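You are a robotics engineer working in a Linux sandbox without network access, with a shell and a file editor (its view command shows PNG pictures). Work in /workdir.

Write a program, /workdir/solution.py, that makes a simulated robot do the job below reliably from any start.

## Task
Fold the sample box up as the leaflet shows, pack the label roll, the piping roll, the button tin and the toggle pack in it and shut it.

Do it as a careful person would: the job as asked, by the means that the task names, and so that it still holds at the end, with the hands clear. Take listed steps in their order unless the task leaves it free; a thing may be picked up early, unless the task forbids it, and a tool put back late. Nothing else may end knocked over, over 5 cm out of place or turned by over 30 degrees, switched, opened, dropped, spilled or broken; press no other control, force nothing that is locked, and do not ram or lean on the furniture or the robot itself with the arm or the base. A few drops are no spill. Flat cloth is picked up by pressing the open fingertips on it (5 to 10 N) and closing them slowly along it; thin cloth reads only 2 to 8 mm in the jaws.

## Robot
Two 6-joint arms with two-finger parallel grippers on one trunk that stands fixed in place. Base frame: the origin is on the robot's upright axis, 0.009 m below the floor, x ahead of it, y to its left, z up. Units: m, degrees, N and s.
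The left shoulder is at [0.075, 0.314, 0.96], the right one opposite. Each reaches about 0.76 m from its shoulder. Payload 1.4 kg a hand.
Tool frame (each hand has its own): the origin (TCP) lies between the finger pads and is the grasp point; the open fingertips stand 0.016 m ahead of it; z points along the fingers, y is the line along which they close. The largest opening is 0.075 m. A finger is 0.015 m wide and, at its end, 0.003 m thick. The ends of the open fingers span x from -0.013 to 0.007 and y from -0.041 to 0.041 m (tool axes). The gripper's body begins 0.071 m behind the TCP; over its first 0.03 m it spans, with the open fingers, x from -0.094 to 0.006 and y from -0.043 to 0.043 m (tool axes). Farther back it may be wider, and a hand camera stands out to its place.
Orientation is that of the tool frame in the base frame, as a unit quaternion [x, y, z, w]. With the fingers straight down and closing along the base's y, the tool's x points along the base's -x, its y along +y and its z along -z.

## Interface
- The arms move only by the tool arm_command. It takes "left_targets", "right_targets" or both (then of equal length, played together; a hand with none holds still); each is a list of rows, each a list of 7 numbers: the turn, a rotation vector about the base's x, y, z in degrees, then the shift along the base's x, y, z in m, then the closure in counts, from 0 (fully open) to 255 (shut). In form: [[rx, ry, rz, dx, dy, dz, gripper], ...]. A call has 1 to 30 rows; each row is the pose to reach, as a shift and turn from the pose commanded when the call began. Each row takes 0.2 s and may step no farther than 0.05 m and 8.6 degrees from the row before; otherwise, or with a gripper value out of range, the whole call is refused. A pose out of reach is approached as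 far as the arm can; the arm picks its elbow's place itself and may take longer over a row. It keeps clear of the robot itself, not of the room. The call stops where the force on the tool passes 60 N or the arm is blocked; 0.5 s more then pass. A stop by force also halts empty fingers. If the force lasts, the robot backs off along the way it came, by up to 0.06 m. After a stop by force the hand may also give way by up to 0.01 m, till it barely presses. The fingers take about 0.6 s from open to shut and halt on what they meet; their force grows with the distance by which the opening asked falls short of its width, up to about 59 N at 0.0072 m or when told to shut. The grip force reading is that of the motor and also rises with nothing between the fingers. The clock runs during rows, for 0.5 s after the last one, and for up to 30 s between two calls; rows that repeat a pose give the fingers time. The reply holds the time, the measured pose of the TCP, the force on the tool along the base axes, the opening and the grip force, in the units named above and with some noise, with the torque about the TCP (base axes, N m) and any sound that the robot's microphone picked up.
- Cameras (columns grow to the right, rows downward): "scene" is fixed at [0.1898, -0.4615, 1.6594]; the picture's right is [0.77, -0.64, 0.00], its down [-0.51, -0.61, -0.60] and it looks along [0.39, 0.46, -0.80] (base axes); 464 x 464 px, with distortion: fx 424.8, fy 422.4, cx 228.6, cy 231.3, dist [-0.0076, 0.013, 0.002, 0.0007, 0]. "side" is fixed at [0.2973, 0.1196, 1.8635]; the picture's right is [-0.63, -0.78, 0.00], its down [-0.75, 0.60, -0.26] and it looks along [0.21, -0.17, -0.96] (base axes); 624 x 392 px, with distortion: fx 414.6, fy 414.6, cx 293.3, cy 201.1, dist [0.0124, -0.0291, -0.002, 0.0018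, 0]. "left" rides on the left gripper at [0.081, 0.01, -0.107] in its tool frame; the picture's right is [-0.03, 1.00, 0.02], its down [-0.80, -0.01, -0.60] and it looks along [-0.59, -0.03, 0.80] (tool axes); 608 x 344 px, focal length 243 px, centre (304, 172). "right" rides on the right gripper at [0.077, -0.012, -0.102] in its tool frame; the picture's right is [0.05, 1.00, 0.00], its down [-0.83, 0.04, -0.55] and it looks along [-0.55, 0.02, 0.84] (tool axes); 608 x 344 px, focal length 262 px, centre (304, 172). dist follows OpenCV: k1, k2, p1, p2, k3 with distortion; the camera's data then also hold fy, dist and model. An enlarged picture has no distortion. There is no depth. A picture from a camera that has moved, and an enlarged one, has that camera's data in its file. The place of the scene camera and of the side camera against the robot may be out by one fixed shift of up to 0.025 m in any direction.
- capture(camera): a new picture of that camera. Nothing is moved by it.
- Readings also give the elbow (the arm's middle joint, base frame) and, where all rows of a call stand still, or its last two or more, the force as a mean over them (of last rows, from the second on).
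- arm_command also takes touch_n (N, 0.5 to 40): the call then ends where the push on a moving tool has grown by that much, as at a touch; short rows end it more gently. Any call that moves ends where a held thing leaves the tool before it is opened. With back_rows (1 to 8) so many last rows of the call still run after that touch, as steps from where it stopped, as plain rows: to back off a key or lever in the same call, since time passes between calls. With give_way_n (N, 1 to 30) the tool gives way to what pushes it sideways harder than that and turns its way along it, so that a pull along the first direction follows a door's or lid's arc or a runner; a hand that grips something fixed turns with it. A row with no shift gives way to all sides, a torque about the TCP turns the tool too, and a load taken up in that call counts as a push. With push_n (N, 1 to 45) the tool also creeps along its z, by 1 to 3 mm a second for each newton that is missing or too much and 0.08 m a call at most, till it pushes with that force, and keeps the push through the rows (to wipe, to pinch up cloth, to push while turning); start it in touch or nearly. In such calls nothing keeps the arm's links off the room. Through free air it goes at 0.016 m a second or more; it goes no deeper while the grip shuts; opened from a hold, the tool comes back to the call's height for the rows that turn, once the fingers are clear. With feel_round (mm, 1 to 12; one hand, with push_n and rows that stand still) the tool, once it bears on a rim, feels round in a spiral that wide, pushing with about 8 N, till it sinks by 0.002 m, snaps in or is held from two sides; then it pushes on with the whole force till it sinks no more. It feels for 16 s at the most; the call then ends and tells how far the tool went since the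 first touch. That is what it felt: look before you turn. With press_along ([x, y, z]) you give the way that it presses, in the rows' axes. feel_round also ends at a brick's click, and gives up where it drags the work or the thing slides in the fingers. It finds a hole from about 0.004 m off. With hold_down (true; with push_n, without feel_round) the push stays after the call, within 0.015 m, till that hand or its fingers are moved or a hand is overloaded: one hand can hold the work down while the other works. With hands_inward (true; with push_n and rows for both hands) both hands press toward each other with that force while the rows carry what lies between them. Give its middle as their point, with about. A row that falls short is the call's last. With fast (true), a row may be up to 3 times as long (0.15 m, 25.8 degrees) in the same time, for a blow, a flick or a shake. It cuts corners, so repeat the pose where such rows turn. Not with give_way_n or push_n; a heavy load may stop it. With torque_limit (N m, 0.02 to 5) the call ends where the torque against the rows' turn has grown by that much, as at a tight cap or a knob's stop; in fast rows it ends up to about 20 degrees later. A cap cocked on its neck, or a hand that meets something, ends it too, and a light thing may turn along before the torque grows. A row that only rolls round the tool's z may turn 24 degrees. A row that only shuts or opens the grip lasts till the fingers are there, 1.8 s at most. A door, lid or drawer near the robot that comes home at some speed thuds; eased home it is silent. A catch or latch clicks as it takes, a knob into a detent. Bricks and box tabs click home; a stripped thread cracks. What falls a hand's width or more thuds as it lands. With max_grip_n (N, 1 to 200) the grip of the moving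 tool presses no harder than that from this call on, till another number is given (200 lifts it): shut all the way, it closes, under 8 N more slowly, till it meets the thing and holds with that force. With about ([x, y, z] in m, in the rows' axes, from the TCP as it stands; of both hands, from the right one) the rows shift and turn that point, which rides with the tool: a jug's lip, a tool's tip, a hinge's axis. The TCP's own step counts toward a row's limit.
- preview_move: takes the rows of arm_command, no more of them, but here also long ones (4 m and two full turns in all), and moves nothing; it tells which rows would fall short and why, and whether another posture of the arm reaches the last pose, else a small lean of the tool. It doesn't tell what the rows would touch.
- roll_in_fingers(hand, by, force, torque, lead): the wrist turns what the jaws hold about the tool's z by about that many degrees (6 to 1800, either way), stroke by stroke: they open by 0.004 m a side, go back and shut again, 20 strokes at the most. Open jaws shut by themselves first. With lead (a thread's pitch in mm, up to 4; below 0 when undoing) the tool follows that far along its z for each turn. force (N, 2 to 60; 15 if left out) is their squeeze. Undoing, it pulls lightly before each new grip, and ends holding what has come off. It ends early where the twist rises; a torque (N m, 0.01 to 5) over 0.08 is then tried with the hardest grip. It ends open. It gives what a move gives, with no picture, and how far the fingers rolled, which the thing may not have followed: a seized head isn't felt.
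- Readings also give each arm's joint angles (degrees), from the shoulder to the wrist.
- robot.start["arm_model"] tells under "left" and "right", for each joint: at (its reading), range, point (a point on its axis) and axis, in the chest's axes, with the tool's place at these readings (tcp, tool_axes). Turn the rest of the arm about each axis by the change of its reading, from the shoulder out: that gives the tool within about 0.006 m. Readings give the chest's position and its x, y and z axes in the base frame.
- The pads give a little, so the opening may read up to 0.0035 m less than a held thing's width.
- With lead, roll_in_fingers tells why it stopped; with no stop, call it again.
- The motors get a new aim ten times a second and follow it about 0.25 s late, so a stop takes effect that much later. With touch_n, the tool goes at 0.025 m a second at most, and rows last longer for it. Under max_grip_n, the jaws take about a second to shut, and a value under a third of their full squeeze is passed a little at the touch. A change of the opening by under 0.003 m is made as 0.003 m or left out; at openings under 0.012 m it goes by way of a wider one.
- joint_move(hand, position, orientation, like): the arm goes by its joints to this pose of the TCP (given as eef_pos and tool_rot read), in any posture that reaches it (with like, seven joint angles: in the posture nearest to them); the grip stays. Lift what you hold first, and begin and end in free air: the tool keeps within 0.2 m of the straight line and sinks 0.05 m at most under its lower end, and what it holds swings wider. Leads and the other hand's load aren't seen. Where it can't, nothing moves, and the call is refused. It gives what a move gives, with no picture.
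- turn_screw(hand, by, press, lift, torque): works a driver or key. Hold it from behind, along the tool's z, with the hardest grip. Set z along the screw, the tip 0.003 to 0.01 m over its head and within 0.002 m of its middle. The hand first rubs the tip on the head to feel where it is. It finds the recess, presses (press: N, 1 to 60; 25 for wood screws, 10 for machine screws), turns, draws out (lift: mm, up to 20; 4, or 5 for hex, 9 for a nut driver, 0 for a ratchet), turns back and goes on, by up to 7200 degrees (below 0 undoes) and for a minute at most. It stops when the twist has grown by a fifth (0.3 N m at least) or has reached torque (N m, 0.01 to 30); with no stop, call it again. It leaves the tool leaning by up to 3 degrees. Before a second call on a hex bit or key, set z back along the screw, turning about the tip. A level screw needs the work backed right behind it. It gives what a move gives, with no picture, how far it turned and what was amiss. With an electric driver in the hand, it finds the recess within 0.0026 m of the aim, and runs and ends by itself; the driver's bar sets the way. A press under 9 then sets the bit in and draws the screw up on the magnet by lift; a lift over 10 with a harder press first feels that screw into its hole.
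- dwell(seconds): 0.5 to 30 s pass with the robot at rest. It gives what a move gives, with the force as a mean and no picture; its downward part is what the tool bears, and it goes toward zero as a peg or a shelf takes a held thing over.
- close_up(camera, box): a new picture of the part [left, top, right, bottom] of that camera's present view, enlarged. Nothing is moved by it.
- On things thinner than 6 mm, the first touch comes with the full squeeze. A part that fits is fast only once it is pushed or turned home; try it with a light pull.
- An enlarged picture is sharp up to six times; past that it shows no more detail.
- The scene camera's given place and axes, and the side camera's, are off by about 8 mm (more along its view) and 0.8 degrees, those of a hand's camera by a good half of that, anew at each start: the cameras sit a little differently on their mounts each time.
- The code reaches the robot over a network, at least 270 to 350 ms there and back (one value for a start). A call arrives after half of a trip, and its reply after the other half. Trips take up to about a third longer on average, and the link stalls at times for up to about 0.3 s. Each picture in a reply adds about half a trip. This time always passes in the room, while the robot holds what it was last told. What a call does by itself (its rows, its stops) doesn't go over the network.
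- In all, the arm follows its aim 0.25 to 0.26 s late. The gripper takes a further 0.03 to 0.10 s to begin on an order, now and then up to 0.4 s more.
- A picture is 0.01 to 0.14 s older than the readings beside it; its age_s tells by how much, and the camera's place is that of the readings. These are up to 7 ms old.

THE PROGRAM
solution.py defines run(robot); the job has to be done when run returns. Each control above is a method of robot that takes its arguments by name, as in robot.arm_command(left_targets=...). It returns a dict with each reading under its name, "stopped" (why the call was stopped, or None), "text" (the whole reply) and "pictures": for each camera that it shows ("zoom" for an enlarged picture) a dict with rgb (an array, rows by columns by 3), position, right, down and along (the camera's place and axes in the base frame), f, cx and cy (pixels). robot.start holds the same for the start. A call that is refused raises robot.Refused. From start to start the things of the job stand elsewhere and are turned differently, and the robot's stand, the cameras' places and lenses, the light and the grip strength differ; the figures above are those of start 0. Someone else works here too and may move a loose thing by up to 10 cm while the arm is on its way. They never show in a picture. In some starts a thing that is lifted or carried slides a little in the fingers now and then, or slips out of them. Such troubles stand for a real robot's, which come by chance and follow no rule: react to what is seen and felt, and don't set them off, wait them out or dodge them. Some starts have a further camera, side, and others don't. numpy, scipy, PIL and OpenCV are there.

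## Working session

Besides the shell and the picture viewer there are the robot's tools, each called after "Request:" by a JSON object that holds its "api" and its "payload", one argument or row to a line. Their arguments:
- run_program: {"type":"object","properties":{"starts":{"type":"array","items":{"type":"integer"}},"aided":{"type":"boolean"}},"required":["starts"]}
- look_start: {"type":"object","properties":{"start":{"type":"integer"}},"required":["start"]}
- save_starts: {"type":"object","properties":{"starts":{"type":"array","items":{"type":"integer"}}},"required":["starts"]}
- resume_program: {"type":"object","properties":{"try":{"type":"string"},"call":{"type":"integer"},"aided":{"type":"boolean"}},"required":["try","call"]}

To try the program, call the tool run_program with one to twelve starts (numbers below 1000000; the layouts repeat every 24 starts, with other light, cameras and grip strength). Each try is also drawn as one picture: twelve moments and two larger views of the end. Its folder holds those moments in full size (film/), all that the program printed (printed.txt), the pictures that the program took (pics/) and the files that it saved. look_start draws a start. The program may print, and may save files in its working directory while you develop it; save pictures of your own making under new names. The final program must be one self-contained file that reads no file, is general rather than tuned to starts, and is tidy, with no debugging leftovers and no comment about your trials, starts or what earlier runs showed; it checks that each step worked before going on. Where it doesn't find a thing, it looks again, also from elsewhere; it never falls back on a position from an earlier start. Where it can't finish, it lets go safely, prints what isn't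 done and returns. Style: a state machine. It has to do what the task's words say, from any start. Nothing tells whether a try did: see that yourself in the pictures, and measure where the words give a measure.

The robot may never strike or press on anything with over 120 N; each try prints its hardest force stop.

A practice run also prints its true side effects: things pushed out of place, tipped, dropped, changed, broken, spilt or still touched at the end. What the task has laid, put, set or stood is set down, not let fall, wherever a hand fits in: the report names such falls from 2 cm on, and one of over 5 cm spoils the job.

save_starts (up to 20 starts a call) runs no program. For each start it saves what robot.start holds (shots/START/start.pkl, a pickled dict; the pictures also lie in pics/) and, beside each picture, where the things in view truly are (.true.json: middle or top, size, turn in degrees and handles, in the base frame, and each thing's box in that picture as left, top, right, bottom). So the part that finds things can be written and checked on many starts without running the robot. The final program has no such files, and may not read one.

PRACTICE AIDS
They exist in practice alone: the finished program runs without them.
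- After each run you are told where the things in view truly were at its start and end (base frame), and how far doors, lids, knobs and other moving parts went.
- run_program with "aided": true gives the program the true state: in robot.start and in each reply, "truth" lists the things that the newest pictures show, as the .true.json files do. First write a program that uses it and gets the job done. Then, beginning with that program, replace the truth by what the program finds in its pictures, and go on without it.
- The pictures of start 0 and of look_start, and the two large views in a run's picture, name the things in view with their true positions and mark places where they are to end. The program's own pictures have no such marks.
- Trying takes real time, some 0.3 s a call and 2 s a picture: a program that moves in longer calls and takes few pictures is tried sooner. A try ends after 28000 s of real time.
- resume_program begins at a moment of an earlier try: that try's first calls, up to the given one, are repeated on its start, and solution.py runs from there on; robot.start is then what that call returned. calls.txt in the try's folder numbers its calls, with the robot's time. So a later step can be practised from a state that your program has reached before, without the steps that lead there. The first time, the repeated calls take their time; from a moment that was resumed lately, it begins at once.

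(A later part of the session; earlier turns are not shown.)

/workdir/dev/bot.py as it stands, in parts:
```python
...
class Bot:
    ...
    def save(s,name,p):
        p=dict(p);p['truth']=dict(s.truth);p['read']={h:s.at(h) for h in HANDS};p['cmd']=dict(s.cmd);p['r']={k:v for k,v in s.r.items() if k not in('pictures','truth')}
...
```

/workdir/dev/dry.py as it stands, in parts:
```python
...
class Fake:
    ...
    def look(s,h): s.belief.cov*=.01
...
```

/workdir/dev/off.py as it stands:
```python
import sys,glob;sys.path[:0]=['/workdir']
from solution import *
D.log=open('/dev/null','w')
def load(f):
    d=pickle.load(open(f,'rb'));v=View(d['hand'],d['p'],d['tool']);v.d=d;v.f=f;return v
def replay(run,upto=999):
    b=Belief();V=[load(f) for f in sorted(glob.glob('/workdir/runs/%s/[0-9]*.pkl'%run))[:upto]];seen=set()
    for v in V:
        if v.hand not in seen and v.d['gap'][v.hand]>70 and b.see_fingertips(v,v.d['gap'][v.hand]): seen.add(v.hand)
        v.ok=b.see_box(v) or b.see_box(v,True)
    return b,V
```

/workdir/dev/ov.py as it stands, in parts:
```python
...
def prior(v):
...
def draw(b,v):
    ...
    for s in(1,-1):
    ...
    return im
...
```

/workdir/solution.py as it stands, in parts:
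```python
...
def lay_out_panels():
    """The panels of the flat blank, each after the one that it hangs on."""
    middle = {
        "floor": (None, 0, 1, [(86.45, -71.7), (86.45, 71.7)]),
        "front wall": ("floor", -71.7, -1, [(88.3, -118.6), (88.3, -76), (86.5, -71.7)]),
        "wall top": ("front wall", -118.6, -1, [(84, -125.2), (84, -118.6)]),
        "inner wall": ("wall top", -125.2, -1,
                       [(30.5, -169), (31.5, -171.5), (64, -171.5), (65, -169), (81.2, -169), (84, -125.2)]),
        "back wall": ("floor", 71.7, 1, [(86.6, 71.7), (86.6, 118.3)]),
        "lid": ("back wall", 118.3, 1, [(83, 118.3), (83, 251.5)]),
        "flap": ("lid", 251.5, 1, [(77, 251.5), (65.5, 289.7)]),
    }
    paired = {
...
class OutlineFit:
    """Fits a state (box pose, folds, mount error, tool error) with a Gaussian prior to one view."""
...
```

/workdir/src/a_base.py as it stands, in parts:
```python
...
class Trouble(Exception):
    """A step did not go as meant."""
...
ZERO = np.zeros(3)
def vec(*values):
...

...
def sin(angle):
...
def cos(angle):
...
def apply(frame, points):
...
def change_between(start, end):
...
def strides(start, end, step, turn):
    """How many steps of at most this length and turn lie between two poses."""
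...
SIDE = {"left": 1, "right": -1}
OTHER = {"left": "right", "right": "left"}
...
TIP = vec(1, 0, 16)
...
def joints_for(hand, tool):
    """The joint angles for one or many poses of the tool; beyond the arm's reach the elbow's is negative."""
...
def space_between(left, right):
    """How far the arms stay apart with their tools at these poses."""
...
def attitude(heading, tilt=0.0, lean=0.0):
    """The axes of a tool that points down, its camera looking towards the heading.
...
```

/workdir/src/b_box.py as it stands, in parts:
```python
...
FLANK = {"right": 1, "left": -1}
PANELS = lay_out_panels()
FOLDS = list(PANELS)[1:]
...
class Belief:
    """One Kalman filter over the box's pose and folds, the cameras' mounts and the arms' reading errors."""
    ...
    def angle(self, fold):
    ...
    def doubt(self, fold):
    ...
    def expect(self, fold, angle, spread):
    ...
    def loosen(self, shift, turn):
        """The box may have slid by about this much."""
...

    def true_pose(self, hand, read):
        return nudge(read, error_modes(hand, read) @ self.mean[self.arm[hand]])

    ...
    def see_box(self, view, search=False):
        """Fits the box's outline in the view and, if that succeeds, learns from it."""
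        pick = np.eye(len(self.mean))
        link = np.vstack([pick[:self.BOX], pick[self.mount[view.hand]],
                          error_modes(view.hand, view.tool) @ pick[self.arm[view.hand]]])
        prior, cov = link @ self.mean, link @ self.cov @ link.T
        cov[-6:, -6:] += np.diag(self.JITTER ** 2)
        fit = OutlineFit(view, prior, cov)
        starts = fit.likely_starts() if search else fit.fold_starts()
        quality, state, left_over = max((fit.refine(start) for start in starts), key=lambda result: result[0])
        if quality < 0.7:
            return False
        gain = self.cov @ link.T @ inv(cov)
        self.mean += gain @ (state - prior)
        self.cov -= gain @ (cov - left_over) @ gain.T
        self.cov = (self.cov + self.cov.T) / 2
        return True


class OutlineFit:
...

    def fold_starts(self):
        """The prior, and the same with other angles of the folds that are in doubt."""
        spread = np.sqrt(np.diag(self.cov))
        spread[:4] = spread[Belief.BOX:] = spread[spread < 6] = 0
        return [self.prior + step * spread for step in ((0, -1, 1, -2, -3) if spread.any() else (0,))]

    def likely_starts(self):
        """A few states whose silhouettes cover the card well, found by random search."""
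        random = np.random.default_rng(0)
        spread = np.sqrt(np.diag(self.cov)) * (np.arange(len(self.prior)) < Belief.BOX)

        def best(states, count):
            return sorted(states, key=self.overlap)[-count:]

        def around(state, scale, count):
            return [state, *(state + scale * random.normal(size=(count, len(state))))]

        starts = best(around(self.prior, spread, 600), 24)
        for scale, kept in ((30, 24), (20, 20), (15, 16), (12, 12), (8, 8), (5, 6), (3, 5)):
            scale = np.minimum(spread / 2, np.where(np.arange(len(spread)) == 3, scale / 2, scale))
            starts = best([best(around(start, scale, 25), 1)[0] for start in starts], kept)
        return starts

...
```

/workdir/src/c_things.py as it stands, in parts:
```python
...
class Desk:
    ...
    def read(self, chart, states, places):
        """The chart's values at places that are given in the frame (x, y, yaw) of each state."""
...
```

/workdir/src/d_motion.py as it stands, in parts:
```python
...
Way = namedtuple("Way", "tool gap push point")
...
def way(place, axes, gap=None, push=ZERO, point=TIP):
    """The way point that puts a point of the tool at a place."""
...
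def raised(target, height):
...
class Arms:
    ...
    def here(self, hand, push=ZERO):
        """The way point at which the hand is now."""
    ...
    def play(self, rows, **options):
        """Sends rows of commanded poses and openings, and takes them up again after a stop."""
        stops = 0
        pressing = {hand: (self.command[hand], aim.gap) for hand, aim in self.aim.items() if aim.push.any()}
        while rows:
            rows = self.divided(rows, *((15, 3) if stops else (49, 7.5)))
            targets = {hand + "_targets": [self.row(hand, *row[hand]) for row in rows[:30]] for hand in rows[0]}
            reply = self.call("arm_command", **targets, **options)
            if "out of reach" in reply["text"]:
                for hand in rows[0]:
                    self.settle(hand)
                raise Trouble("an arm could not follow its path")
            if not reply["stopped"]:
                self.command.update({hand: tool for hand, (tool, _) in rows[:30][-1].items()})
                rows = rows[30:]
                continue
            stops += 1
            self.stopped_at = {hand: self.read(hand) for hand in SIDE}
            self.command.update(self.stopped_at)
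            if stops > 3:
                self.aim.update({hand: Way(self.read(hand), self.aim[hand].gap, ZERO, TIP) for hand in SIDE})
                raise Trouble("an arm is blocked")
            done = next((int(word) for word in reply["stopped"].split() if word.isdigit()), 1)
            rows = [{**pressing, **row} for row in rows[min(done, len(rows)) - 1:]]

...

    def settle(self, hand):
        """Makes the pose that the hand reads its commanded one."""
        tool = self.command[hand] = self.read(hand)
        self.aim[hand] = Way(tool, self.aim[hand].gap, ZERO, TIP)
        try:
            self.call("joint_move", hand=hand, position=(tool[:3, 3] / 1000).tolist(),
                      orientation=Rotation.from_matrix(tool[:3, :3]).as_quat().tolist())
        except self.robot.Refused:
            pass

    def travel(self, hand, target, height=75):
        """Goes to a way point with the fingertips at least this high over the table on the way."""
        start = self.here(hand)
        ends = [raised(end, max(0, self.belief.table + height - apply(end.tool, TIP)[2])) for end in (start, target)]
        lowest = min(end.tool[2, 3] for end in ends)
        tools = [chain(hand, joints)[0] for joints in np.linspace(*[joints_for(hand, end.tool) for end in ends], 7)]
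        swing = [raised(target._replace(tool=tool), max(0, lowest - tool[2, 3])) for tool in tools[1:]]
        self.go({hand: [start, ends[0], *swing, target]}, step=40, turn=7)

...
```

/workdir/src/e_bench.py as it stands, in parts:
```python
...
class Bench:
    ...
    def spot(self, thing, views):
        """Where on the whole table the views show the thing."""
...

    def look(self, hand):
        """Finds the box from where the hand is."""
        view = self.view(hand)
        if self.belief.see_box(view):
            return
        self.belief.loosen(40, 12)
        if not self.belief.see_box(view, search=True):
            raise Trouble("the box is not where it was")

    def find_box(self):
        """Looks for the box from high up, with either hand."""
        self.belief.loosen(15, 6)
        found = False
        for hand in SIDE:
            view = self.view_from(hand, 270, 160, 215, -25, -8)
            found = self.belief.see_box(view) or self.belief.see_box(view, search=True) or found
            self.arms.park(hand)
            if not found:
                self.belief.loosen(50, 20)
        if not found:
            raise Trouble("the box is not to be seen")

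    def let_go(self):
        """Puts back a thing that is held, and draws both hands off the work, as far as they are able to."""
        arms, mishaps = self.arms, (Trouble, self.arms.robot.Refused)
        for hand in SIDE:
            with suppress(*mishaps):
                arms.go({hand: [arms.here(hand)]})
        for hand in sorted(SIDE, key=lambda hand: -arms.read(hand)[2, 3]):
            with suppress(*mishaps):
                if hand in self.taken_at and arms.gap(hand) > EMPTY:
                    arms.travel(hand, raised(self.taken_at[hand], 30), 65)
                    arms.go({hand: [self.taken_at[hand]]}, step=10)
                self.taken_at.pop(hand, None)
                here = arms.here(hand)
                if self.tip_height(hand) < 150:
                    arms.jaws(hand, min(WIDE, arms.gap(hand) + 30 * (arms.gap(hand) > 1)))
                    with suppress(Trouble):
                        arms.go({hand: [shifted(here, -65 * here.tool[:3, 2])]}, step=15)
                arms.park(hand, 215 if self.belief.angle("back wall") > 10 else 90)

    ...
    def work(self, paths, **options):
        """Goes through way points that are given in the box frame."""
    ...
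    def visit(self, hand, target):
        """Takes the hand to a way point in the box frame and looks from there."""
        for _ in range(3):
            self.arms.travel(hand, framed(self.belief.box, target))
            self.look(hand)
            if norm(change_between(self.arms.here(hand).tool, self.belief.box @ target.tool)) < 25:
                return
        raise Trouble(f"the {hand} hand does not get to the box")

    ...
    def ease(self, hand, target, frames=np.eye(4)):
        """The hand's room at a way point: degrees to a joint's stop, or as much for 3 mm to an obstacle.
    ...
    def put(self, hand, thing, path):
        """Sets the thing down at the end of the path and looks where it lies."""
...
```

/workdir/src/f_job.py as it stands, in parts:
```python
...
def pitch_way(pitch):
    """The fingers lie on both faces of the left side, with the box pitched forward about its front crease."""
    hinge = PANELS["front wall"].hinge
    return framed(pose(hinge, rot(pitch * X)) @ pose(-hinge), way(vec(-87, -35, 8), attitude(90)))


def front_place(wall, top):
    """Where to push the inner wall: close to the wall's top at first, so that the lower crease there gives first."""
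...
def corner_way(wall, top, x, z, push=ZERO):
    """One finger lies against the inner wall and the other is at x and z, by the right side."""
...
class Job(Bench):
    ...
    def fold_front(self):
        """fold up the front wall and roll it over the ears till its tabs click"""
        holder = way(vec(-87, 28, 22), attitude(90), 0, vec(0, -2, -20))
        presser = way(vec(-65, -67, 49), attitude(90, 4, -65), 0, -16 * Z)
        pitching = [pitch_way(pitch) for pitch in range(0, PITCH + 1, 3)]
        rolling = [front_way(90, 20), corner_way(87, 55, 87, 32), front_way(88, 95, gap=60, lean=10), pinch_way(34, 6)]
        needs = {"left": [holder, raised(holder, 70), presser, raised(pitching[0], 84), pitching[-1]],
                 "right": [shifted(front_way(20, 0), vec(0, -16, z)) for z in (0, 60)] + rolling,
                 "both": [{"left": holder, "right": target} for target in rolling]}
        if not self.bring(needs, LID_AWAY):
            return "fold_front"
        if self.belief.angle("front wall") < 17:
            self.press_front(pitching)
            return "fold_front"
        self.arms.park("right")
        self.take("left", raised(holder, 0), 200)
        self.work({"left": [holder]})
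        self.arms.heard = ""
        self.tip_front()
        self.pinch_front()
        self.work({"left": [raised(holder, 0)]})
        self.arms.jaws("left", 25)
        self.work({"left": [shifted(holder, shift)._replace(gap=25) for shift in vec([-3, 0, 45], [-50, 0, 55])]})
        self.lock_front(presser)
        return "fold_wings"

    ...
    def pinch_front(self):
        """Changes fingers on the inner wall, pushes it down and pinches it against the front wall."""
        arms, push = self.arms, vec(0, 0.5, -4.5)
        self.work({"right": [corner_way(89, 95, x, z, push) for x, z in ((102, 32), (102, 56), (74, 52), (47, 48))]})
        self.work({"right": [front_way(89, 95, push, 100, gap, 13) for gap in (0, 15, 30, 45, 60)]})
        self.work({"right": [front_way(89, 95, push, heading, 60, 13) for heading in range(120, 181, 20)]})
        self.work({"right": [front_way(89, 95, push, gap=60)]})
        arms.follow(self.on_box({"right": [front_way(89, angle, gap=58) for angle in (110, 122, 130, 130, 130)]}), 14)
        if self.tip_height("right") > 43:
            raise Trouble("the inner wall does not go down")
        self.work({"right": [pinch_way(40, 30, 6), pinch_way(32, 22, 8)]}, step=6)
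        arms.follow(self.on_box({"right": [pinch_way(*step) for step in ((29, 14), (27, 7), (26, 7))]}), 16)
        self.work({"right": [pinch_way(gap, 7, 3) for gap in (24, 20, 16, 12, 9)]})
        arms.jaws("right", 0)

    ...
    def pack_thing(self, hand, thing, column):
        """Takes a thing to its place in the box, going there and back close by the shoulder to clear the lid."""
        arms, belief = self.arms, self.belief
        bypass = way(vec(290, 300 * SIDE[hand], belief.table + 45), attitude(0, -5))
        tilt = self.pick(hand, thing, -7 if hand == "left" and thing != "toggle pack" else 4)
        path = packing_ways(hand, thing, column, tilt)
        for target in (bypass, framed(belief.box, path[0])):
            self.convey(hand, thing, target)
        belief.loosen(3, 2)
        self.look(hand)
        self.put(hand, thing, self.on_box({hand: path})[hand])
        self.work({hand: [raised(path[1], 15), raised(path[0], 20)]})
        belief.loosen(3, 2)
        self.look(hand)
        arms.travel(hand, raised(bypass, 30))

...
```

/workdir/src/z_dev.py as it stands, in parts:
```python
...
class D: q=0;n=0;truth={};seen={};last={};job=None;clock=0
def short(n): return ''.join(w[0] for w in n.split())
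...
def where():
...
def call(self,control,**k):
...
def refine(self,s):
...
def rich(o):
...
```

View /workdir/v/a.png

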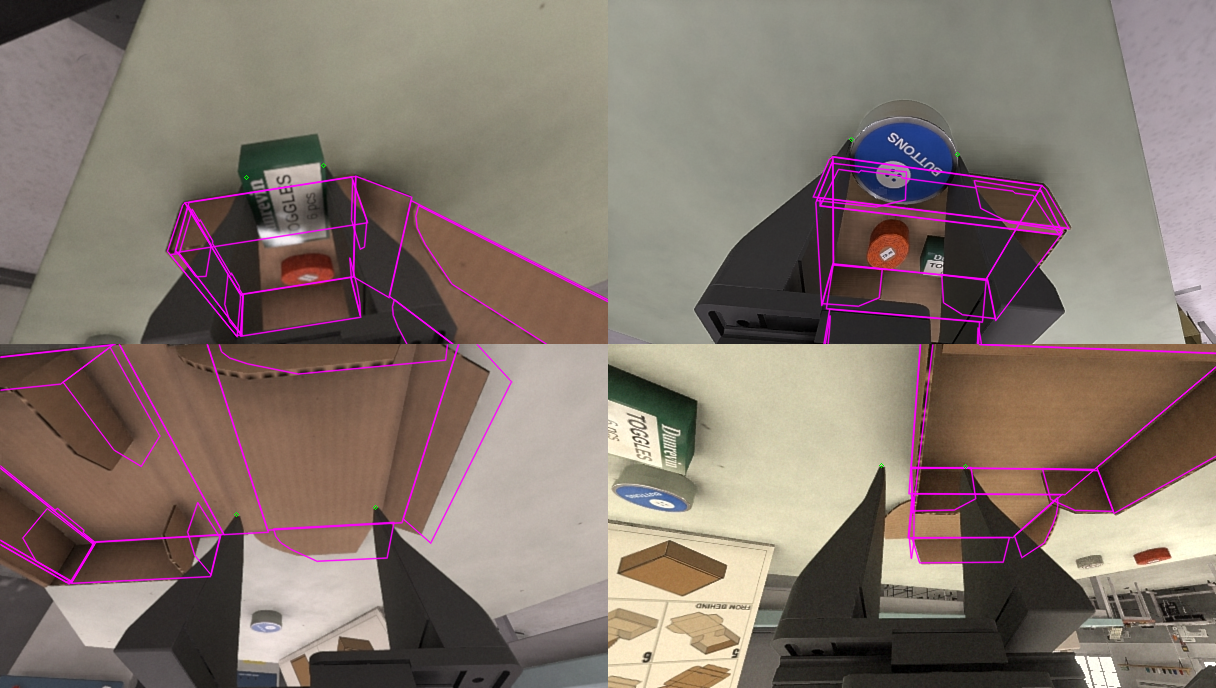

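```bash
cd /workdir && W=150 ./rg 094 1 238 325 | grep -v 'lock_front:7' | cut -d' ' -f1,2,3- | sed 's/_front//' | head -70
```

```text
238 press:6 l[-92 -58 26] g2/57 F[0 0 -5] | fw=43 lfe=88 box[395 24 794 -77 43]
240 press:8 l[-90 -35 5] g2/57 | fw=22 lfe=86 box[427 29 745 -75 0]
241 release:1 l[-90 -35 5] g40/0 | ls=83
243 SEE l q0.95 m[2 -2 0] e[-10 -2 0 0] fw-8 rs+7 rfe+6
243 BRING True [417. 27. 284.] l[29,24,5,33,8] r[13,16,46,35,36,49] all 6 crowd 0
245 SEE l q0.93 m[0 -1 0] e[-9 -1 0 0] fw-8 rs+7 rfe+6
247 take:4 l[-88 -35 3] g2/58 | ls=91
248 press:6 l[-92 -58 26] g2/56 F[0 0 -5] | fw=44 lfe=88 ls=92 box[395 26 794 -77 43]
250 press:8 l[-90 -35 4] g2/57 | fw=23 lfe=86 ls=90 box[426 31 745 -76 0]
251 release:1 l[-90 -36 4] g40/0 | ls=83
253 SEE l q0.96 m[2 0 0] e[-9 -1 0 0] fw-9 rs+6 rfe+6
253 BRING True [417. 30. 284.] l[30,24,5,33,8] r[13,16,46,35,36,49] all 6 crowd 0
255 SEE l q0.93 m[0 0 0] e[-9 -1 0 0] fw-9 rs+6 rfe+6
257 take:4 l[-90 -38 3] g2/57 | ls=91 box[425 34 744 -76 0]
258 press:6 l[-94 -59 25] g2/57 F[0 0 -5] | fw=43 lfe=88 box[396 30 793 -77 43]
260 press:8 l[-89 -35 4] g2/57 | fw=23 lfe=86 box[428 33 745 -76 1]
261 release:1 l[-90 -35 4] g40/0 | ls=83
263 SEE l q0.97 m[1 -3 0] e[-9 -1 0 0] fw-8 rs+6 rfe+6
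263 BRING True [419. 32. 284.] l[29,24,6,33,9] r[13,16,45,35,35,48] all 7 crowd 0
265 SEE l q0.94 m[0 0 0] e[-9 -1 0 0] fw-8 rs+6 rfe+6
267 take:4 l[-90 -38 4] g2/57 | ls=91 box[427 36 744 -76 0]
268 press:6 l[-93 -58 26] g2/56 F[0 0 -5] | fw=43 lfe=88 box[399 32 794 -77 43]
270 press:8 l[-88 -35 5] g2/57 | fw=23 lfe=86 box[430 34 745 -76 0]
271 release:1 l[-88 -35 5] g40/0 | ls=83
273 SEE l q0.96 m[1 -3 0] e[-9 0 0 0] fw-7 rs+6 rfe+6
273 BRING True [421. 34. 284.] l[28,23,7,33,9] r[14,17,44,35,34,47] all 8 crowd 0
275 SEE l q0.97 m[0 0 0] e[-9 0 0 0] fw-7 rs+6 rfe+6
277 take:4 l[-88 -36 4] g2/57 | ls=91 box[429 36 744 -76 0]
278 press:6 l[-92 -59 27] g2/56 F[0 0 -5] | fw=43 lfe=88 ls=92 box[400 32 793 -78 43]
280 press:8 l[-89 -35 5] g2/57 | fw=23 lfe=86 ls=90 box[431 37 745 -76 0]
281 release:1 l[-90 -36 5] g40/0 | ls=83
283 SEE l q0.99 m[2 -2 0] e[-9 -1 0 0] fw-4 rs+6 rfe+6
283 BRING True [422. 36. 283.] l[28,23,8,33,10] r[14,17,44,36,34,47] all 8 crowd 0
285 SEE l q0.95 m[0 0 0] e[-8 -1 -1 0] fw-4 rs+6 rfe+6
287 take:4 l[-87 28 18] g2/57 | ls=91
288 fold:16 l[-86 28 20] g2/57 F[0 -2 -20]
290 SEE r q0.81 m[0 2 1] e[-8 -3 0 0] rfe+6 ls-7
291 tip:8 r[48 -175 8] g0/39 F[0 1 0] | box[430 39 744 -76 0]
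292 tip:10 r[47 -96 75] g0/39 F[0 2 0] | fw=74 iw=6 lfe=89 wt=6
293 tip:10 r[48 -67 78] g0/39 F[0 2 0] | fw=90 rfe=91
294 tip:11 r[47 -65 77] g0/39 F[0 2 0] | wt=9
295 tip:11 r[47 -61 74] g0/39 F[-1 3 -2] | iw=10 lfe=96 rfe=93 wt=14
296 tip:11 r[47 -50 68] g0/40 F[-1 4 -3] | iw=12 lfe=107 rfe=101 wt=37
297 tip:11 r[47 -47 65] g0/39 F[-2 4 -4] | rfe=104 rs=77 wt=49
298 tip:11 r[46 -46 65] g0/39 F[-2 4 -4]
299 tip:13 r[41 -52 70] g0/39 F[0 2 -2] | iw=6 lfe=94 rfe=98 wt=39
300 tip:14 [98 -35 37] r[47 -44 73] g64/0 F[0 2 -2] | iw=8 lfe=90 rfe=97 rs=79
301 tip:15 [89 -37 36] r[48 -44 72] g55/0 F[-2 2 -2] | rfe=90 rs=90 wt=43
302 tip:16 [87 -35 32] r[47 -42 67] g54/1 F[-2 1 -2] | iw=10 wt=50
303 tip:16 [86 -33 34] r[47 -39 63] g49/0 F[-3 1 -3] | rs=92 wt=58
304 tip:16 [85 -31 35] r[46 -37 58] g46/0 F[-4 2 -5] | iw=14 wt=69
305 tip:16 [85 -29 32] r[44 -36 50] g46/0 F[-4 2 -5] | wt=89
306 tip:16 [85 -29 30] r[44 -36 49] g46/1 F[-4 2 -5] | iw=12 wt=92
307 pinch:3 r[50 -32 51] g0/44 F[0 0 -4] | fw=86 rs=90 wt=94
308 pinch:4 r[55 -34 46] g60/0 F[0 0 -4] | iw=14
309 pinch:5 r[54 -37 45] g59/0 F[0 0 -4]
310 pinch:6 r[52 -38 48] g59/0 F[0 0 -4] | iw=12
311 pinch:7 r[51 -39 44] g59/0 F[-1 1 -5] | iw=18
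312 pinch:7 r[49 -38 33] g60/0 F[-2 1 -6] | fw=88 iw=30 wt=98
313 pinch:7 r[48 -37 33] g60/0 F[-2 1 -6]
```

```bash
cd /workdir && W=190 ./rg 094 3 300 370 | head -64; W=170 ./rg 094 1 62 96 | head -34
```

```text
300 crease:23 l[64 192 66] g74/0 | lw=95
301 SEE l q1.00 m[0 2 0] e[-7 -2 2 -1]
303 SEE l q0.85 m[1 0 0] e[-6 -2 2 -1]
306 carry:30 l[-89 1 24] g2/23 F[0 0 -1] | box[323 -60 735 -56 0]
307 release:1 l[-88 1 22] g40/0 F[0 0 -1]
309 SEE l q0.91 m[4 -2 0] e[-9 -1 2 -1]
309 BRING False [315. -61. -57.] r[18,14,14,13] all 13 crowd 0
309 STROKE right right wing 1 24 0
312 SEE r q0.99 m[1 -1 0] e[-8 0 2 -1]
314 crease:14 r[55 190 5] g75/0 F[0 0 -4]
315 crease:19 r[56 191 6] g64/32 F[-4 0 -36]
316 crease:20 r[66 199 23] g49/6 F[-6 0 -36] | rw=18 box[319 -58 735 -55 0] row 10 (right hand): the force on the tool passed its limit at 60 N (t
317 crease:20 r[59 189 1] g46/8 F[-6 0 -36] | rw=44
319 crease:23 r[93 182 48] g75/0 | rw=22
320 SEE r q1.00 m[8 -1 0] e[-7 -1 2 -1]
320 STROKE right right wing 1 24 23
321 crease:13 r[44 182 12] g75/0 | rw=12 box[316 -57 740 -54 3]
322 crease:14 r[45 186 3] g75/0 F[0 0 -4] | rw=-0 box[318 -57 735 -54 0]
323 crease:19 r[41 185 1] g71/6 F[-4 0 -27]
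324 crease:20 r[38 187 2] g44/0 F[-4 0 -27] | rw=8
327 SEE r q1.00 m[3 -1 0] e[-7 -1 2 -1]
327 STROKE right right wing 1 24 10
329 SEE r q1.00 m[-1 -1 0] e[-5 -1 2 0]
330 crease:13 r[41 182 6] g74/0 | rw=2 box[316 -57 739 -54 2]
331 crease:14 r[46 191 7] g74/0 F[0 0 -4] | box[323 -57 740 -54 3]
332 crease:19 r[47 198 17] g69/1 F[-4 0 -36] | rw=0 box[323 -57 735 -54 0] row 15 (right hand): the arm was blocked (hand on something outside); 
333 crease:19 r[47 198 17] g69/1 F[-4 0 -36] | row 17 (right hand): the arm was blocked (hand on something outside); 
334 crease:19 r[47 201 22] g69/1 F[-4 0 -36] | row 17 (right hand): the arm was blocked (hand on something outside); 
335 crease:19 r[47 200 21] g69/1 F[-4 0 -36] | row 17 (right hand): the arm was blocked (hand on something outside); 
339 let_go:16 r[80 162 49] g74/0 | rw=8 box[313 -58 735 -56 0]
342 SEE l q0.98 m[-1 -1 0] e[-6 -1 2 0]
345 SEE r q0.99 m[0 0 0] e[-6 -1 3 0]
346 STROKE right right wing 1 24 32
348 SEE r q1.00 m[0 0 0] e[-6 -1 3 -1]
349 crease:13 r[48 180 4] g74/0 | rw=0
350 crease:14 r[49 182 3] g74/0 F[0 0 -4] | rw=8
351 crease:19 r[46 183 4] g72/40 F[-4 0 -36]
352 crease:20 r[51 182 0] g47/11 F[-6 0 -36] | rw=62 box[308 -57 735 -54 0]
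354 crease:23 r[76 183 48] g75/0 | rw=34
355 SEE r q0.99 m[9 1 0] e[-6 -1 3 -1]
355 STROKE right right wing 1 24 35
356 crease:13 r[40 184 19] g75/0 | rw=23
357 crease:14 r[41 185 3] g75/0 F[0 0 -4] | rw=1
358 crease:19 r[39 185 1] g71/4 F[-4 0 -27]
359 crease:20 r[37 186 0] g9/0 F[-4 0 -27] | rw=11
362 SEE r q0.75 m[2 2 0] e[-7 -2 3 -1] rw+79
362 STROKE right right wing 1 24 90
364 crease:14 r[36 183 3] g75/0 F[0 0 -4] | rw=0
365 crease:19 r[33 182 1] g46/2 F[-4 0 -27] | rw=7
366 crease:20 r[32 184 0] g10/0 F[-4 0 -27] | rw=10
369 SEE r q0.74 m[-1 0 0] e[-7 -2 3 -1] rw+80
369 STROKE left flap -1 16 -0

62 SEE r q1.00 m[1 1 0] e[-9 -1 -2 0]
64 crease:14 r[69 1 5] g75/0 F[0 0 -4]
65 crease:19 r[78 1 6] g61/17 F[-4 0 -36] | box[497 22 744 130 0]
66 crease:20 r[70 -4 22] g45/0 F[-6 0 -36] | box[509 0 744 129 0] row 11 (right hand): the force on the tool passed its limit at 60 N (t
67 crease:20 r[64 2 1] g47/0 F[-6 0 -36]
68 crease:21 | box[512 -2 744 129 0]
69 crease:23 r[103 12 48] g75/0 | box[506 -2 744 130 0]
70 MISS r q0.57 m[0 0 0] e[-16 21 -2 0] rs+17
70 SEE r search q1.00 m[20 -8 0] e[-8 1 -2 0]
70 STROKE right right side -1 24 1
72 crease:14 r[63 11 5] g75/0 F[0 0 -4]
73 crease:19 r[70 10 4] g66/16 F[-4 0 -36]
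74 crease:20 r[69 11 0] g53/12 F[-6 0 -36] | rs=42 box[508 -5 744 130 0]
76 crease:23 r[103 11 50] g75/0 | rs=20 box[514 -6 744 130 0]
77 SEE r q1.00 m[9 4 0] e[-9 0 -2 0]
77 STROKE right right side -1 24 21
78 crease:13 r[57 9 16] g75/0 | rs=12
79 crease:14 r[60 3 4] g75/0 F[0 0 -4] | rs=1
80 crease:19 r[61 5 1] g70/10 F[-4 0 -27] | box[516 -5 744 128 0]
81 crease:20 r[57 3 2] g52/0 F[-4 0 -27] | rs=8
84 SEE r q0.93 m[-2 6 0] e[-9 2 -2 0]
84 STROKE right right side -1 24 8
86 crease:14 r[65 16 4] g75/0 F[0 0 -4]
87 crease:19 r[74 16 4] g65/17 F[-4 0 -36] | box[512 -1 744 129 0]
88 crease:20 r[74 15 0] g48/3 F[-6 0 -36] | rs=46 box[517 -9 744 128 0]
90 crease:23 r[102 13 49] g75/0 | rs=23 box[526 -12 744 127 0]
91 SEE r q0.97 m[12 6 0] e[-10 1 -2 0]
91 STROKE right right side -1 24 24
92 crease:13 r[55 11 14] g75/0 | rs=21
93 crease:14 r[56 10 3] g75/0 F[0 0 -4]
94 crease:19 r[56 12 0] g73/14 F[-4 0 -27]
95 crease:20 r[62 10 1] g53/3 F[-4 0 -27] | rs=46 box[530 -20 744 126 0]
```

```bash
cd /workdir && cat > /tmp/t2.py <<'E'
import sys;sys.path[:0]=['/workdir/dev']
from off import *
np.set_printoptions(precision=2)
for s in range(4):
  for h in SIDE:
    R=[];last=None;E=[]
    for f in sorted(glob.glob('/workdir/runs/094_start%d/state*'%s),key=lambda f:int(f.split('state')[1]))[1:]:
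        j=rich(pickle.load(open(f,'rb'))[0]);a=j.arms
        if a.aim[h].push.any(): continue
        c,r,m=[joints_for(h,t) for t in(a.command[h],a.read(h),a.aim[h].tool)]
        if last is not None and abs(c-last).max()<.01: continue
        last=c;sense=np.sign(np.round(c-m+vec(0,.17,.13,0,0,0),2));R.append(np.where(sense!=0,sense*(r-m),np.nan));E.append(norm(apply(a.read(h),TIP)-apply(a.aim[h].tool,TIP)))
    print(s,h[0],len(R),'overshoot',np.nanmedian(R,0),'sd',np.nanstd(R,0),'mm',np.percentile(E,[50,90]))
E
python3 /tmp/t2.py
```

```text
0 l 16 overshoot [ 0.03  0.11 -0.03  0.08 -0.04 -0.2 ] sd [0.18 0.31 0.41 0.36 0.36 0.39] mm [2.27 3.28]
0 r 18 overshoot [ 0.08 -0.   -0.28 -0.18  0.02 -0.24] sd [0.36 0.52 1.49 0.75 0.94 0.5 ] mm [ 3.12 13.06]
1 l 38 overshoot [ 0.18 -0.07 -0.15 -0.2  -0.02  0.09] sd [0.22 0.45 1.05 0.8  0.66 0.36] mm [5.1 7.1]
1 r 29 overshoot [ 0.15  0.07 -0.29  0.    0.   -0.11] sd [0.32 0.58 1.01 0.56 0.9  0.3 ] mm [ 4.03 23.23]
2 l 13 overshoot [ 0.14  0.01 -0.16  0.25 -0.09  0.  ] sd [0.11 0.35 0.29 0.41 0.29 0.23] mm [2.21 7.5 ]
2 r 20 overshoot [ 0.11  0.09 -0.2  -0.26  0.04 -0.06] sd [0.14 0.16 0.21 0.35 0.23 0.16] mm [1.66 3.  ]
3 l 26 overshoot [-0.    0.02 -0.16  0.03  0.04 -0.24] sd [0.29 0.27 0.43 0.37 0.25 0.26] mm [2.58 4.37]
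3 r 26 overshoot [ 0.15  0.18 -0.14  0.08  0.09 -0.08] sd [0.28 1.14 0.78 0.58 0.59 0.23] mm [ 3.46 22.81]
```

```bash
cd /workdir && cat > dev/strokes.py <<'E'
# python3 dev/strokes.py run : landing errors of strokes
import sys,re;sys.path[:0]=['/workdir/dev']
from off import *
for f in sorted(glob.glob('/workdir/runs/%s*/log.txt'%sys.argv[1])):
    out=[];last=None
    for l in open(f):
        w=l.split()
        if 'STROKE' in l:
            fold=' '.join(w[3:-3]);a=max(0,float(w[-1]));P=PANELS[fold];k=w[2][0]+':'+short(fold)+','+w[-3]+','+w[-2];far={'s':146,'w':170,'f':125}[fold.split()[-1][0]]
            inset=min(68-P.length*cos(a),.85*P.length*sin(far-30)/.5)
            if k!=last: out.append('\n  '+k)
            last=k;out.append('%.0f°'%a);top=0
        elif ' crease:13 ' in l or ' crease:14 ' in l:
            p=vec(*map(float,re.search(r'\[([^\]]*)\]',l)[1].split()));e=(p-P.hinge)@P.outward+inset
            out.append('(%+.0f z%+.0f'%(e,p[2]-P.length*sin(a)-13.5) if ':13' in l else '%+.0f)'%e)
    print(f.split('/')[3],*out)
E
python3 dev/strokes.py 094; grep -E '^(32[0-2]|329|330) ' runs/094_start3/calls.txt
```

```text
094_start0 
  r:rs,1,16 0° (-1 z-4 +1) 
  r:rs,1,24 13° (-2 z-11 -1) 27° (-4 z-8 -3) 43° (-1 z-12 -1) 72° (+3 z-11 -1) 
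  l:ls,-1,8 1° (-1 z-5 +1) 20° (-1 z+0 +1) 34° (-2 z-1 +0) 49° (+0 z+2 -1)
094_start1 
  r:rs,-1,24 0° (-4 z-6 +3) 1° (-5 z-11 -3) 21° (-6 z-15 -3) 8° (-3 z-17 -0) 24° (-7 z-19 -6) 34° (-6 z-20 -4) 53° (+4 z-21 -1) 
  l:ls,-1,8 1° (-4 z-2 +1) 20° (-3 z-1 +1) 35° (-0 z-1 +2) 53° (+2 z-1 +1) 
  l:lw,-1,24 0° (-2 z-10 +3) 25° (-0 z-5 +1) 48° (+2 z-8 +0) 
  r:rw,1,24 0° (-6 z-4 +2) 25° (-3 z-4 -2) 43° (+1 z-2 -0) 
  l:f,-1,16 0° (-6 z-10 +0) 25° (-4 z-7 -3) 42° (-1 z-9 -1)
094_start2 
  r:rs,1,8 0° (-1 z-4 +1) 22° (-1 z-1 +1) 38° (-2 z-2 -1) 71° (+1 z-0 +1) 
  r:ls,-1,8 0° (-3 z-4 +1) 19° (-2 z-2 -1) 37° (-1 z-1 +1) 49° (-2 z-4 +0)
094_start3 
  r:ls,1,16 0° (-3 z-4 +1) 16° (-5 z-4 -0) 32° (-1 z-2 +0) 48° (+1 z+0 +2) 
  r:rs,-1,8 0° (-4 z-4 -1) 21° (-2 z-4 -1) 37° (-3 z-0 -0) 
  l:lw,-1,24 0° (+1 z-4 +2) 10° (+1 z-2 +3) 35° (-2 z-0 +0) 
  r:rw,1,24 0° (-1 z-4 +2) 23° (-6 z-17 -5) 10° (-11 z-14 -6) 32° (+1 z-30 +2) 35° (-6 z-17 -5) 90° (-3 z-17 -3) 
  l:f,-1,16 0° (+0 z-6 +3) 6° (-1 z-2 -0) 26° (-2 z-1 +0) 44° (-3 z-3 +1) 
  l:f,-1,8 42° (+0 z-4 +1)
320 979.6 s capture
321 982.6 s arm_command
322 984.9 s arm_command
329 1007.8 s capture
330 1010.4 s arm_command
```

```bash
cd /workdir && cat > /tmp/t3.py <<'E'
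import sys;sys.path[:0]=['/workdir/dev']
from off import *
print(front_place(89,95))
holder = way(vec(-87, 28, 22), attitude(90), 0, vec(0, -2, -20))
for f in('094_start1/state283','094_start0/state256','094_start2/state207'):
    try: j=rich(pickle.load(open('/workdir/runs/'+f,'rb'))[0])
    except Exception as e: print(e);continue
    B=j.belief.box
    print([round(space_between(B@holder.tool,B@corner_way(89,95,102,z).tool)) for z in(32,56,60,64,68)],[round(j.ease('right',corner_way(89,95,102,z),B)) for z in(32,56,60,64,68)])
print(list(j.arms.reply))
E
python3 /tmp/t3.py;  W=150 ./rg 094 1 314 332 | sed 's/_front//'; W=200 ./rg 094 3 27 36;  grep -E '^(30|31|32) ' runs/094_start3/log.txt | cut -c1-200; ls runs/094_start2 | grep state2
```

```text
[ 46.  -38.   48.1]
[138, 69, 60, 52, 46] [37, 34, 33, 32, 32]
[129, 64, 56, 50, 46] [30, 28, 27, 27, 27]
[119, 63, 54, 47, 43] [20, 21, 21, 21, 21]
['stopped', 'text', 'clock', 'left_eef_pos', 'left_tool_rot', 'left_contact_force', 'left_mean force', 'left_wrist_torque', 'left_finger_gap', 'left_finger_force', 'left_joint angles', 'left_elbow', 'right_eef_pos', 'right_tool_rot', 'right_contact_force', 'right_mean force', 'right_wrist_torque', 'right_finger_gap', 'right_finger_force', 'right_joint angles', 'right_elbow', "left joints allow a turn about the tool's z of", 'chest position', 'chest axes', 'truth', 'pictures']
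314 pinch:7 r[48 -38 32] g60/0 F[-2 0 -5]
315 pinch:7 r[48 -38 33] g60/0 F[-2 0 -5]
316 pinch:10 r[47 -46 14] g32/1 F[0 0 -8] | fw=90 iw=52 box[426 42 744 -77 0]
317 pinch:11 r[49 -48 11] g29/1 F[1 -1 -5] | iw=57
318 pinch:11 r[47 -51 10] g26/6 F[1 -1 -5] | iw=61
319 pinch:11 r[48 -50 10] g26/7 F[0 0 -6]
320 pinch:12 r[46 -67 10] g8/55 F[0 0 -3] | iw=106 wt=74 row 6 (right hand): left the tool
321 pinch:12 l[-89 26 19] g2/56 F[0 -2 -20] r[46 -68 10] g8/55 F[0 0 -3]
322 pinch:13 r[46 -68 10] g8/55 F[0 0 -3]
327 lock:4 l[-66 -69 49] g0/43 F[0 0 -16]
328 lock:7 r[46 -65 8] g14/0 F[0 0 -3] | iw=93 ls=89 wt=86 heard: click, click
329 lock:8 r[47 -35 8] g75/0 F[0 0 -3]
332 SEE r q0.96 m[6 4 0] e[-9 -2 -1 0]

28 SIGHT button tin 0.79 [608. -270.] [-4. -3.]
32 convey:3 r[-289 124 35] g29/0 | row 8 (right hand): left the tool

30 pick:10 r[-328   56   11] g75/0 | 
31 pick:11 r[-327   58    9] g52/6 | 
32 convey:3 r[-289  124   35] g29/0 |  row 8 (right hand): left the tool; the commanded pose is now the measu
state207
state26
state263
state285
```

```bash
cd /workdir && python3 - <<'E'
def sub(p,*pairs):
    s=open(p).read()
    for a,b in pairs:
        assert s.count(a)==1,(p,a,s.count(a));s=s.replace(a,b)
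    open(p,'w').write(s)
open('dev/ed.py','w').write('''def sub(p,*pairs):
    p='/workdir/src/'+p+'.py';s=open(p).read()
    for a,b in pairs:
        assert s.count(a)==1,(p,a,s.count(a));s=s.replace(a,b)
    open(p,'w').write(s)
def between(p,a,b,new):
    p='/workdir/src/'+p+'.py';s=open(p).read();i=s.index(a);k=s.index(b,i);open(p,'w').write(s[:i]+new+s[k:])
''')
import sys;sys.path[:0]=['dev']
from ed import *
between('d_motion','            if "out of reach" in reply["text"]:','            done = next(','''            if not reply["stopped"] and "out of reach" not in reply["text"]:
                self.command.update({hand: tool for hand, (tool, _) in rows[:30][-1].items()})
                rows = rows[30:]
                continue
            stops += 1
            self.stopped_at = {hand: self.read(hand) for hand in SIDE}
            for hand in SIDE:
                self.settle(hand)
            if stops > 3 or "out of reach" in reply["text"]:
                self.aim.update({hand: Way(self.read(hand), self.aim[hand].gap, ZERO, TIP) for hand in SIDE})
                raise Trouble("an arm could not follow its path")
''')
between('d_motion','    def settle(self','    def travel','''    def settle(self, hand):
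        """Makes the pose that the hand reads its commanded one."""
        tool = self.command[hand] = self.read(hand)
        with suppress(self.robot.Refused):
            self.call("joint_move", hand=hand, position=(tool[:3, 3] / 1000).tolist(),
                      orientation=Rotation.from_matrix(tool[:3, :3]).as_quat().tolist(),
                      like=self.reply[hand + "_joint angles"])

''')
sub('d_motion',('''        start = self.here(hand)
        ends =''','''        if not self.aim[hand].push.any() and strides(self.read(hand), self.aim[hand].tool, 10, 3) > 1:
            self.settle(hand)
        start = self.here(hand)
        ends ='''),('attitude(0, -5))\n        if norm(self.here(hand).tool[:3, 3] - spot.tool[:3, 3]) > 25:','attitude(-40 * SIDE[hand], -5))\n        if norm(change_between(self.here(hand).tool, spot.tool)) > 25:'))
sub('b_box',('''    def true_pose(self''','''    def unsettle(self, folds, spread):
        """Those of these folds that have been bent may have given by about this much."""
        for fold in folds:
            if self.angle(fold) > 10 and self.doubt(fold) < spread:
                self.expect(fold, self.angle(fold), spread)

    def true_pose(self'''),
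('''        quality, state, left_over = max((fit.refine(start) for start in starts), key=lambda result: result[0])
''','''        quality, state, left_over = max((fit.refine(start) for start in starts), key=fit.credit)
'''))
between('b_box','    def fold_starts','    def likely_starts','''    def credit(self, result):
        """A fit's quality, less a little for folds that are not where they were expected."""
        quality, state, _ = result
        surprise = abs(state - self.prior)[4:Belief.BOX] / np.sqrt(np.diag(self.cov))[4:Belief.BOX]
        return quality - 0.015 * min(surprise.max(), 4)

    def fold_starts(self):
        """The prior, and the same with the folds that are in doubt anywhere from flat to beyond their prior."""
        spread = np.sqrt(np.diag(self.cov))
        spread[:4] = spread[Belief.BOX:] = spread[spread < 6] = 0
        furthest = np.where(spread, self.prior + spread, 0)
        parts = np.linspace(0, 1, int(np.ceil(furthest.max() / 9)))
        return [self.prior, *(np.where(spread, part * furthest, self.prior) for part in parts)]

''')
between('e_bench','    def look(self','    def find_box','''    def look(self, hand):
        """Finds the box from where the hand is, trusting less and less that it is as it was."""
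        view, belief = self.view(hand), self.belief
        belief.unsettle([flank + " side" for flank in FLANK], 4)
        if belief.see_box(view):
            return
        for shift, turn, search in ((8, 3, False), (40, 12, True)):
            belief.unsettle(FOLDS, 5)
            belief.loosen(shift, turn)
            if belief.see_box(view, search):
                return
        raise Trouble("the box is not where it was")

''')
sub('e_bench',('''        self.belief.loosen(15, 6)
        found''','''        self.belief.loosen(15, 6)
        self.belief.unsettle(FOLDS, 5)
        found'''))
sub('f_job',('''        self.arms.heard = ""
''','''        self.belief.expect("left side", 90, 2)
        self.arms.heard = ""
'''),
('''        self.work({"right": [corner_way(89, 95, x, z, push) for x, z in ((102, 32), (102, 56), (74, 52), (47, 48))]})
''','''        self.work({"right": [corner_way(89, 95, 102, z, push) for z in (32, 63)]})
        self.work({"right": [corner_way(89, 95, x, z, push) for x, z in np.linspace((102, 63), (47, 48.3), 7)]})
'''),
('''        belief.loosen(3, 2)
        self.look(hand)
        self.put(''','''        with suppress(Trouble):
            self.look(OTHER[hand])
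        self.put('''),
('''        self.look(hand)
        arms.travel(hand, raised(bypass, 30))''','''        self.look(hand)
        arms.travel(hand, raised(bypass, 30))'''))
E
./build "ticks=200,fails=3,idle=5" && python3 dev/ov.py 094_start3 362 094_start1:243 094_start1:70; cat > /tmp/t4.py <<'E'
import sys;sys.path[:0]=['/workdir/dev']
from ov import *
# refit all stored views with the present code
import time
for s in range(4):
    out=[]
    for f in sorted(glob.glob('/workdir/runs/094_start%d/[0-9]*.pkl'%s))[12:]:
        n=int(f[-7:-4])
        if not any(l.startswith(('%d SEE'%n,'%d MISS'%n)) for l in open('/workdir/runs/094_start%d/log.txt'%s)): continue
        v=load(f);b=prior(v);D.log=open('/dev/null','w');b.unsettle(['left side','right side'],4);ok=b.see_box(v)
        if not ok: b.unsettle(FOLDS,5);b.loosen(8,3);ok=2*b.see_box(v)
        e=['%s%+.0f'%(short(k),b.angle(k)-D.seen[k]['now']) for k in FOLDS if k in D.seen and abs(b.angle(k)-D.seen[k]['now'])>7 and abs(b.angle(k)-v.d['mean'][4+FOLDS.index(k)])>3]
        if ok!=1 or e or D.q<.8: out.append('%d:%d q%.2f %s'%(n,ok,D.q,','.join(e)))
    print(s,*out,sep=' | ')
E
OMP_NUM_THREADS=1 python3 /tmp/t4.py
```

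```text
362 SEE r  q1.00 moved [2 1 0] err [-8 -2  3 -1]
243 SEE l  q0.95 moved [ 2 -2  0] err [-10  -2   0   0] fw-7 rs+7 rfe+6 rbe+3
70 MISS r  q0.57 moved [0 0 0] err [-16  21  -2   0] rs+17
70 MISS r search q0.58 moved [0 0 0] err [-16  21  -2   0] rs+17
0 | 107:1 q0.99 rs+9 | 159:1 q0.74  | 168:1 q0.71  | 194:2 q0.76  | 326:1 q0.80 
1 | 70:2 q1.00  | 112:0 q0.25  | 448:1 q0.78  | 507:2 q0.76  | 540:0 q0.00  | 561:0 q0.00  | 582:0 q0.00  | 603:0 q0.00 
2 | 273:1 q1.00 wt-22,iw+27 | 276:1 q0.99 wt-14,iw+13 | 410:1 q0.88 iw+8
3 | 400:2 q0.79 f+11,rw+93 | 412:0 q0.61  | 425:0 q0.60 
```

```bash
cd /workdir && cat > /tmp/t5.py <<'E'
import sys;sys.path[:0]=['/workdir/dev']
from ov import *
import solution as S
_r=OutlineFit.refine
def r(s,st):
    x=_r(s,st);i=4+FOLDS.index(F);print('%.0f>%.0f±%.1f q%.2f'%(st[i],x[1][i],np.sqrt(x[2][i,i]),x[0]),end=' | ');return x
OutlineFit.refine=r
ims=[]
for f,F in (('094_start0/107','right side'),('094_start0/115','right side'),('094_start1/243','front wall'),('094_start1/112','right side')):
    try:v=load('/workdir/runs/%s.pkl'%f)
    except: print(glob.glob('/workdir/runs/%s*.pkl'%f[:-1]));continue
    b=prior(v);print(f,v.d['truth'][F]['now'])
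    if '112' in f: b.loosen(8,3)
    b.see_box(v);ims.append(draw(b,v))
ims+=[0*ims[0]]*(len(ims)%2)
Image.fromarray(np.vstack([np.hstack(ims[i:i+2]) for i in range(0,len(ims),2)])).save('/workdir/v/a.png')
E
python3 /tmp/t5.py;  W=150 ./rg 094 0 103 122; W=150 ./rg 094 1 105 113
```

```text
094_start0/107 62.5
85>72±3.1 q0.99 | 0>15±3.3 q0.89 | 9>17±3.4 q0.90 | 19>18±3.6 q0.90 | 28>20±3.7 q0.90 | 38>22±4.0 q0.91 | 47>66±4.9 q0.99 | 57>68±3.4 q0.98 | 66>69±3.3 q0.98 | 76>71±3.2 q0.99 | 85>72±3.1 q0.98 | 95>76±3.0 q0.82 | 0 SEE r  q0.99 moved [19 -3 -2] err [1 3 0 1] rs+9
['/workdir/runs/094_start0/114.pkl', '/workdir/runs/094_start0/116.pkl']
094_start1/243 22.5
22>21±2.8 q0.93 | 0>0±5.2 q0.92 | 9>9±4.3 q0.94 | 19>16±3.6 q0.95 | 28>23±2.7 q0.94 | 0 SEE l  q0.95 moved [ 2 -2  0] err [-10  -2   0   0] fw-7 rs+7 rfe+6 rbe+3
094_start1/112 80.2
85>85±10.0 q0.25 | 0>0±10.0 q0.25 | 9>9±10.0 q0.23 | 19>19±10.0 q0.23 | 28>28±10.0 q0.23 | 38>38±10.0 q0.24 | 47>47±10.0 q0.24 | 57>57±10.0 q0.24 | 66>66±10.0 q0.25 | 76>76±10.0 q0.25 | 85>85±10.0 q0.25 | 95>95±10.0 q0.25 | 0 MISS r  q0.25 moved [0 0 0] err [-34  42  -2   3] rs+4
103 crease:19 r[54 -4 5] g66/0 F[-4 0 -27]
104 crease:20 r[41 7 7] g20/0 F[-4 0 -27] | rs=108 box[416 93 750 -66 0]
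106 crease:23 r[-60 -11 58] g75/0 | rs=62 box[411 85 750 -66 0]
107 SEE r q0.99 m[19 -3 -2] e[1 3 0 1] rs+9
107 STROKE right right side 1 24 72
109 crease:14 r[32 -5 3] g75/0 F[0 0 -4] | box[413 87 750 -66 0]
110 crease:19 r[35 -6 4] g66/0 F[-4 0 -27] | rs=68 box[415 87 750 -66 0]
111 crease:20 r[-45 29 11] g37/17 F[-4 0 -27] | rbe=-6 rfe=-6 rs=137 box[409 178 750 -66 0]
113 crease:23 r[-60 -13 58] g75/0 | rbe=-0 rfe=-0 rs=81 box[411 100 750 -67 0]
114 SEE r q0.99 m[15 -7 0] e[0 4 0 1] rs+4
116 SEE r q0.88 m[-1 -2 0] e[2 3 0 2] rs+4
118 take:4 r[87 -8 11] g2/26 | rs=89 box[411 97 750 -66 0]
119 carry:30 r[93 -6 12] g2/25 F[0 0 -1] | box[417 32 751 -106 0]
120 release:1 r[95 -8 11] g40/0 F[0 0 -1] | rs=81
122 SEE r q0.88 m[-10 -3 0] e[1 4 1 2] rs+5
122 BRING False [418. 36. -104.] l[21,12,30,18] all 13 crowd 0
122 STROKE left left side -1 8 1

105 SEE r q0.91 m[2 5 0] e[-8 2 -2 0]
105 STROKE right right side -1 24 53
107 crease:14 r[46 4 2] g75/0 F[0 0 -4] | box[544 -20 744 126 0]
108 crease:19 r[50 5 0] g67/3 F[-4 0 -27] | box[542 -17 744 126 0]
109 crease:20 r[42 3 1] g26/2 F[-4 0 -27] | rbe=-4 rfe=-4 rs=136 box[546 -22 744 125 0]
111 crease:23 r[-66 13 50] g75/0 | rbe=-1 rfe=-1 rs=80 box[567 -62 744 122 0]
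112 MISS r q0.24 m[0 0 0] e[-34 42 -2 3] rs+4
112 SEE r search q0.99 m[45 -3 1] e[-11 2 -2 0]
```

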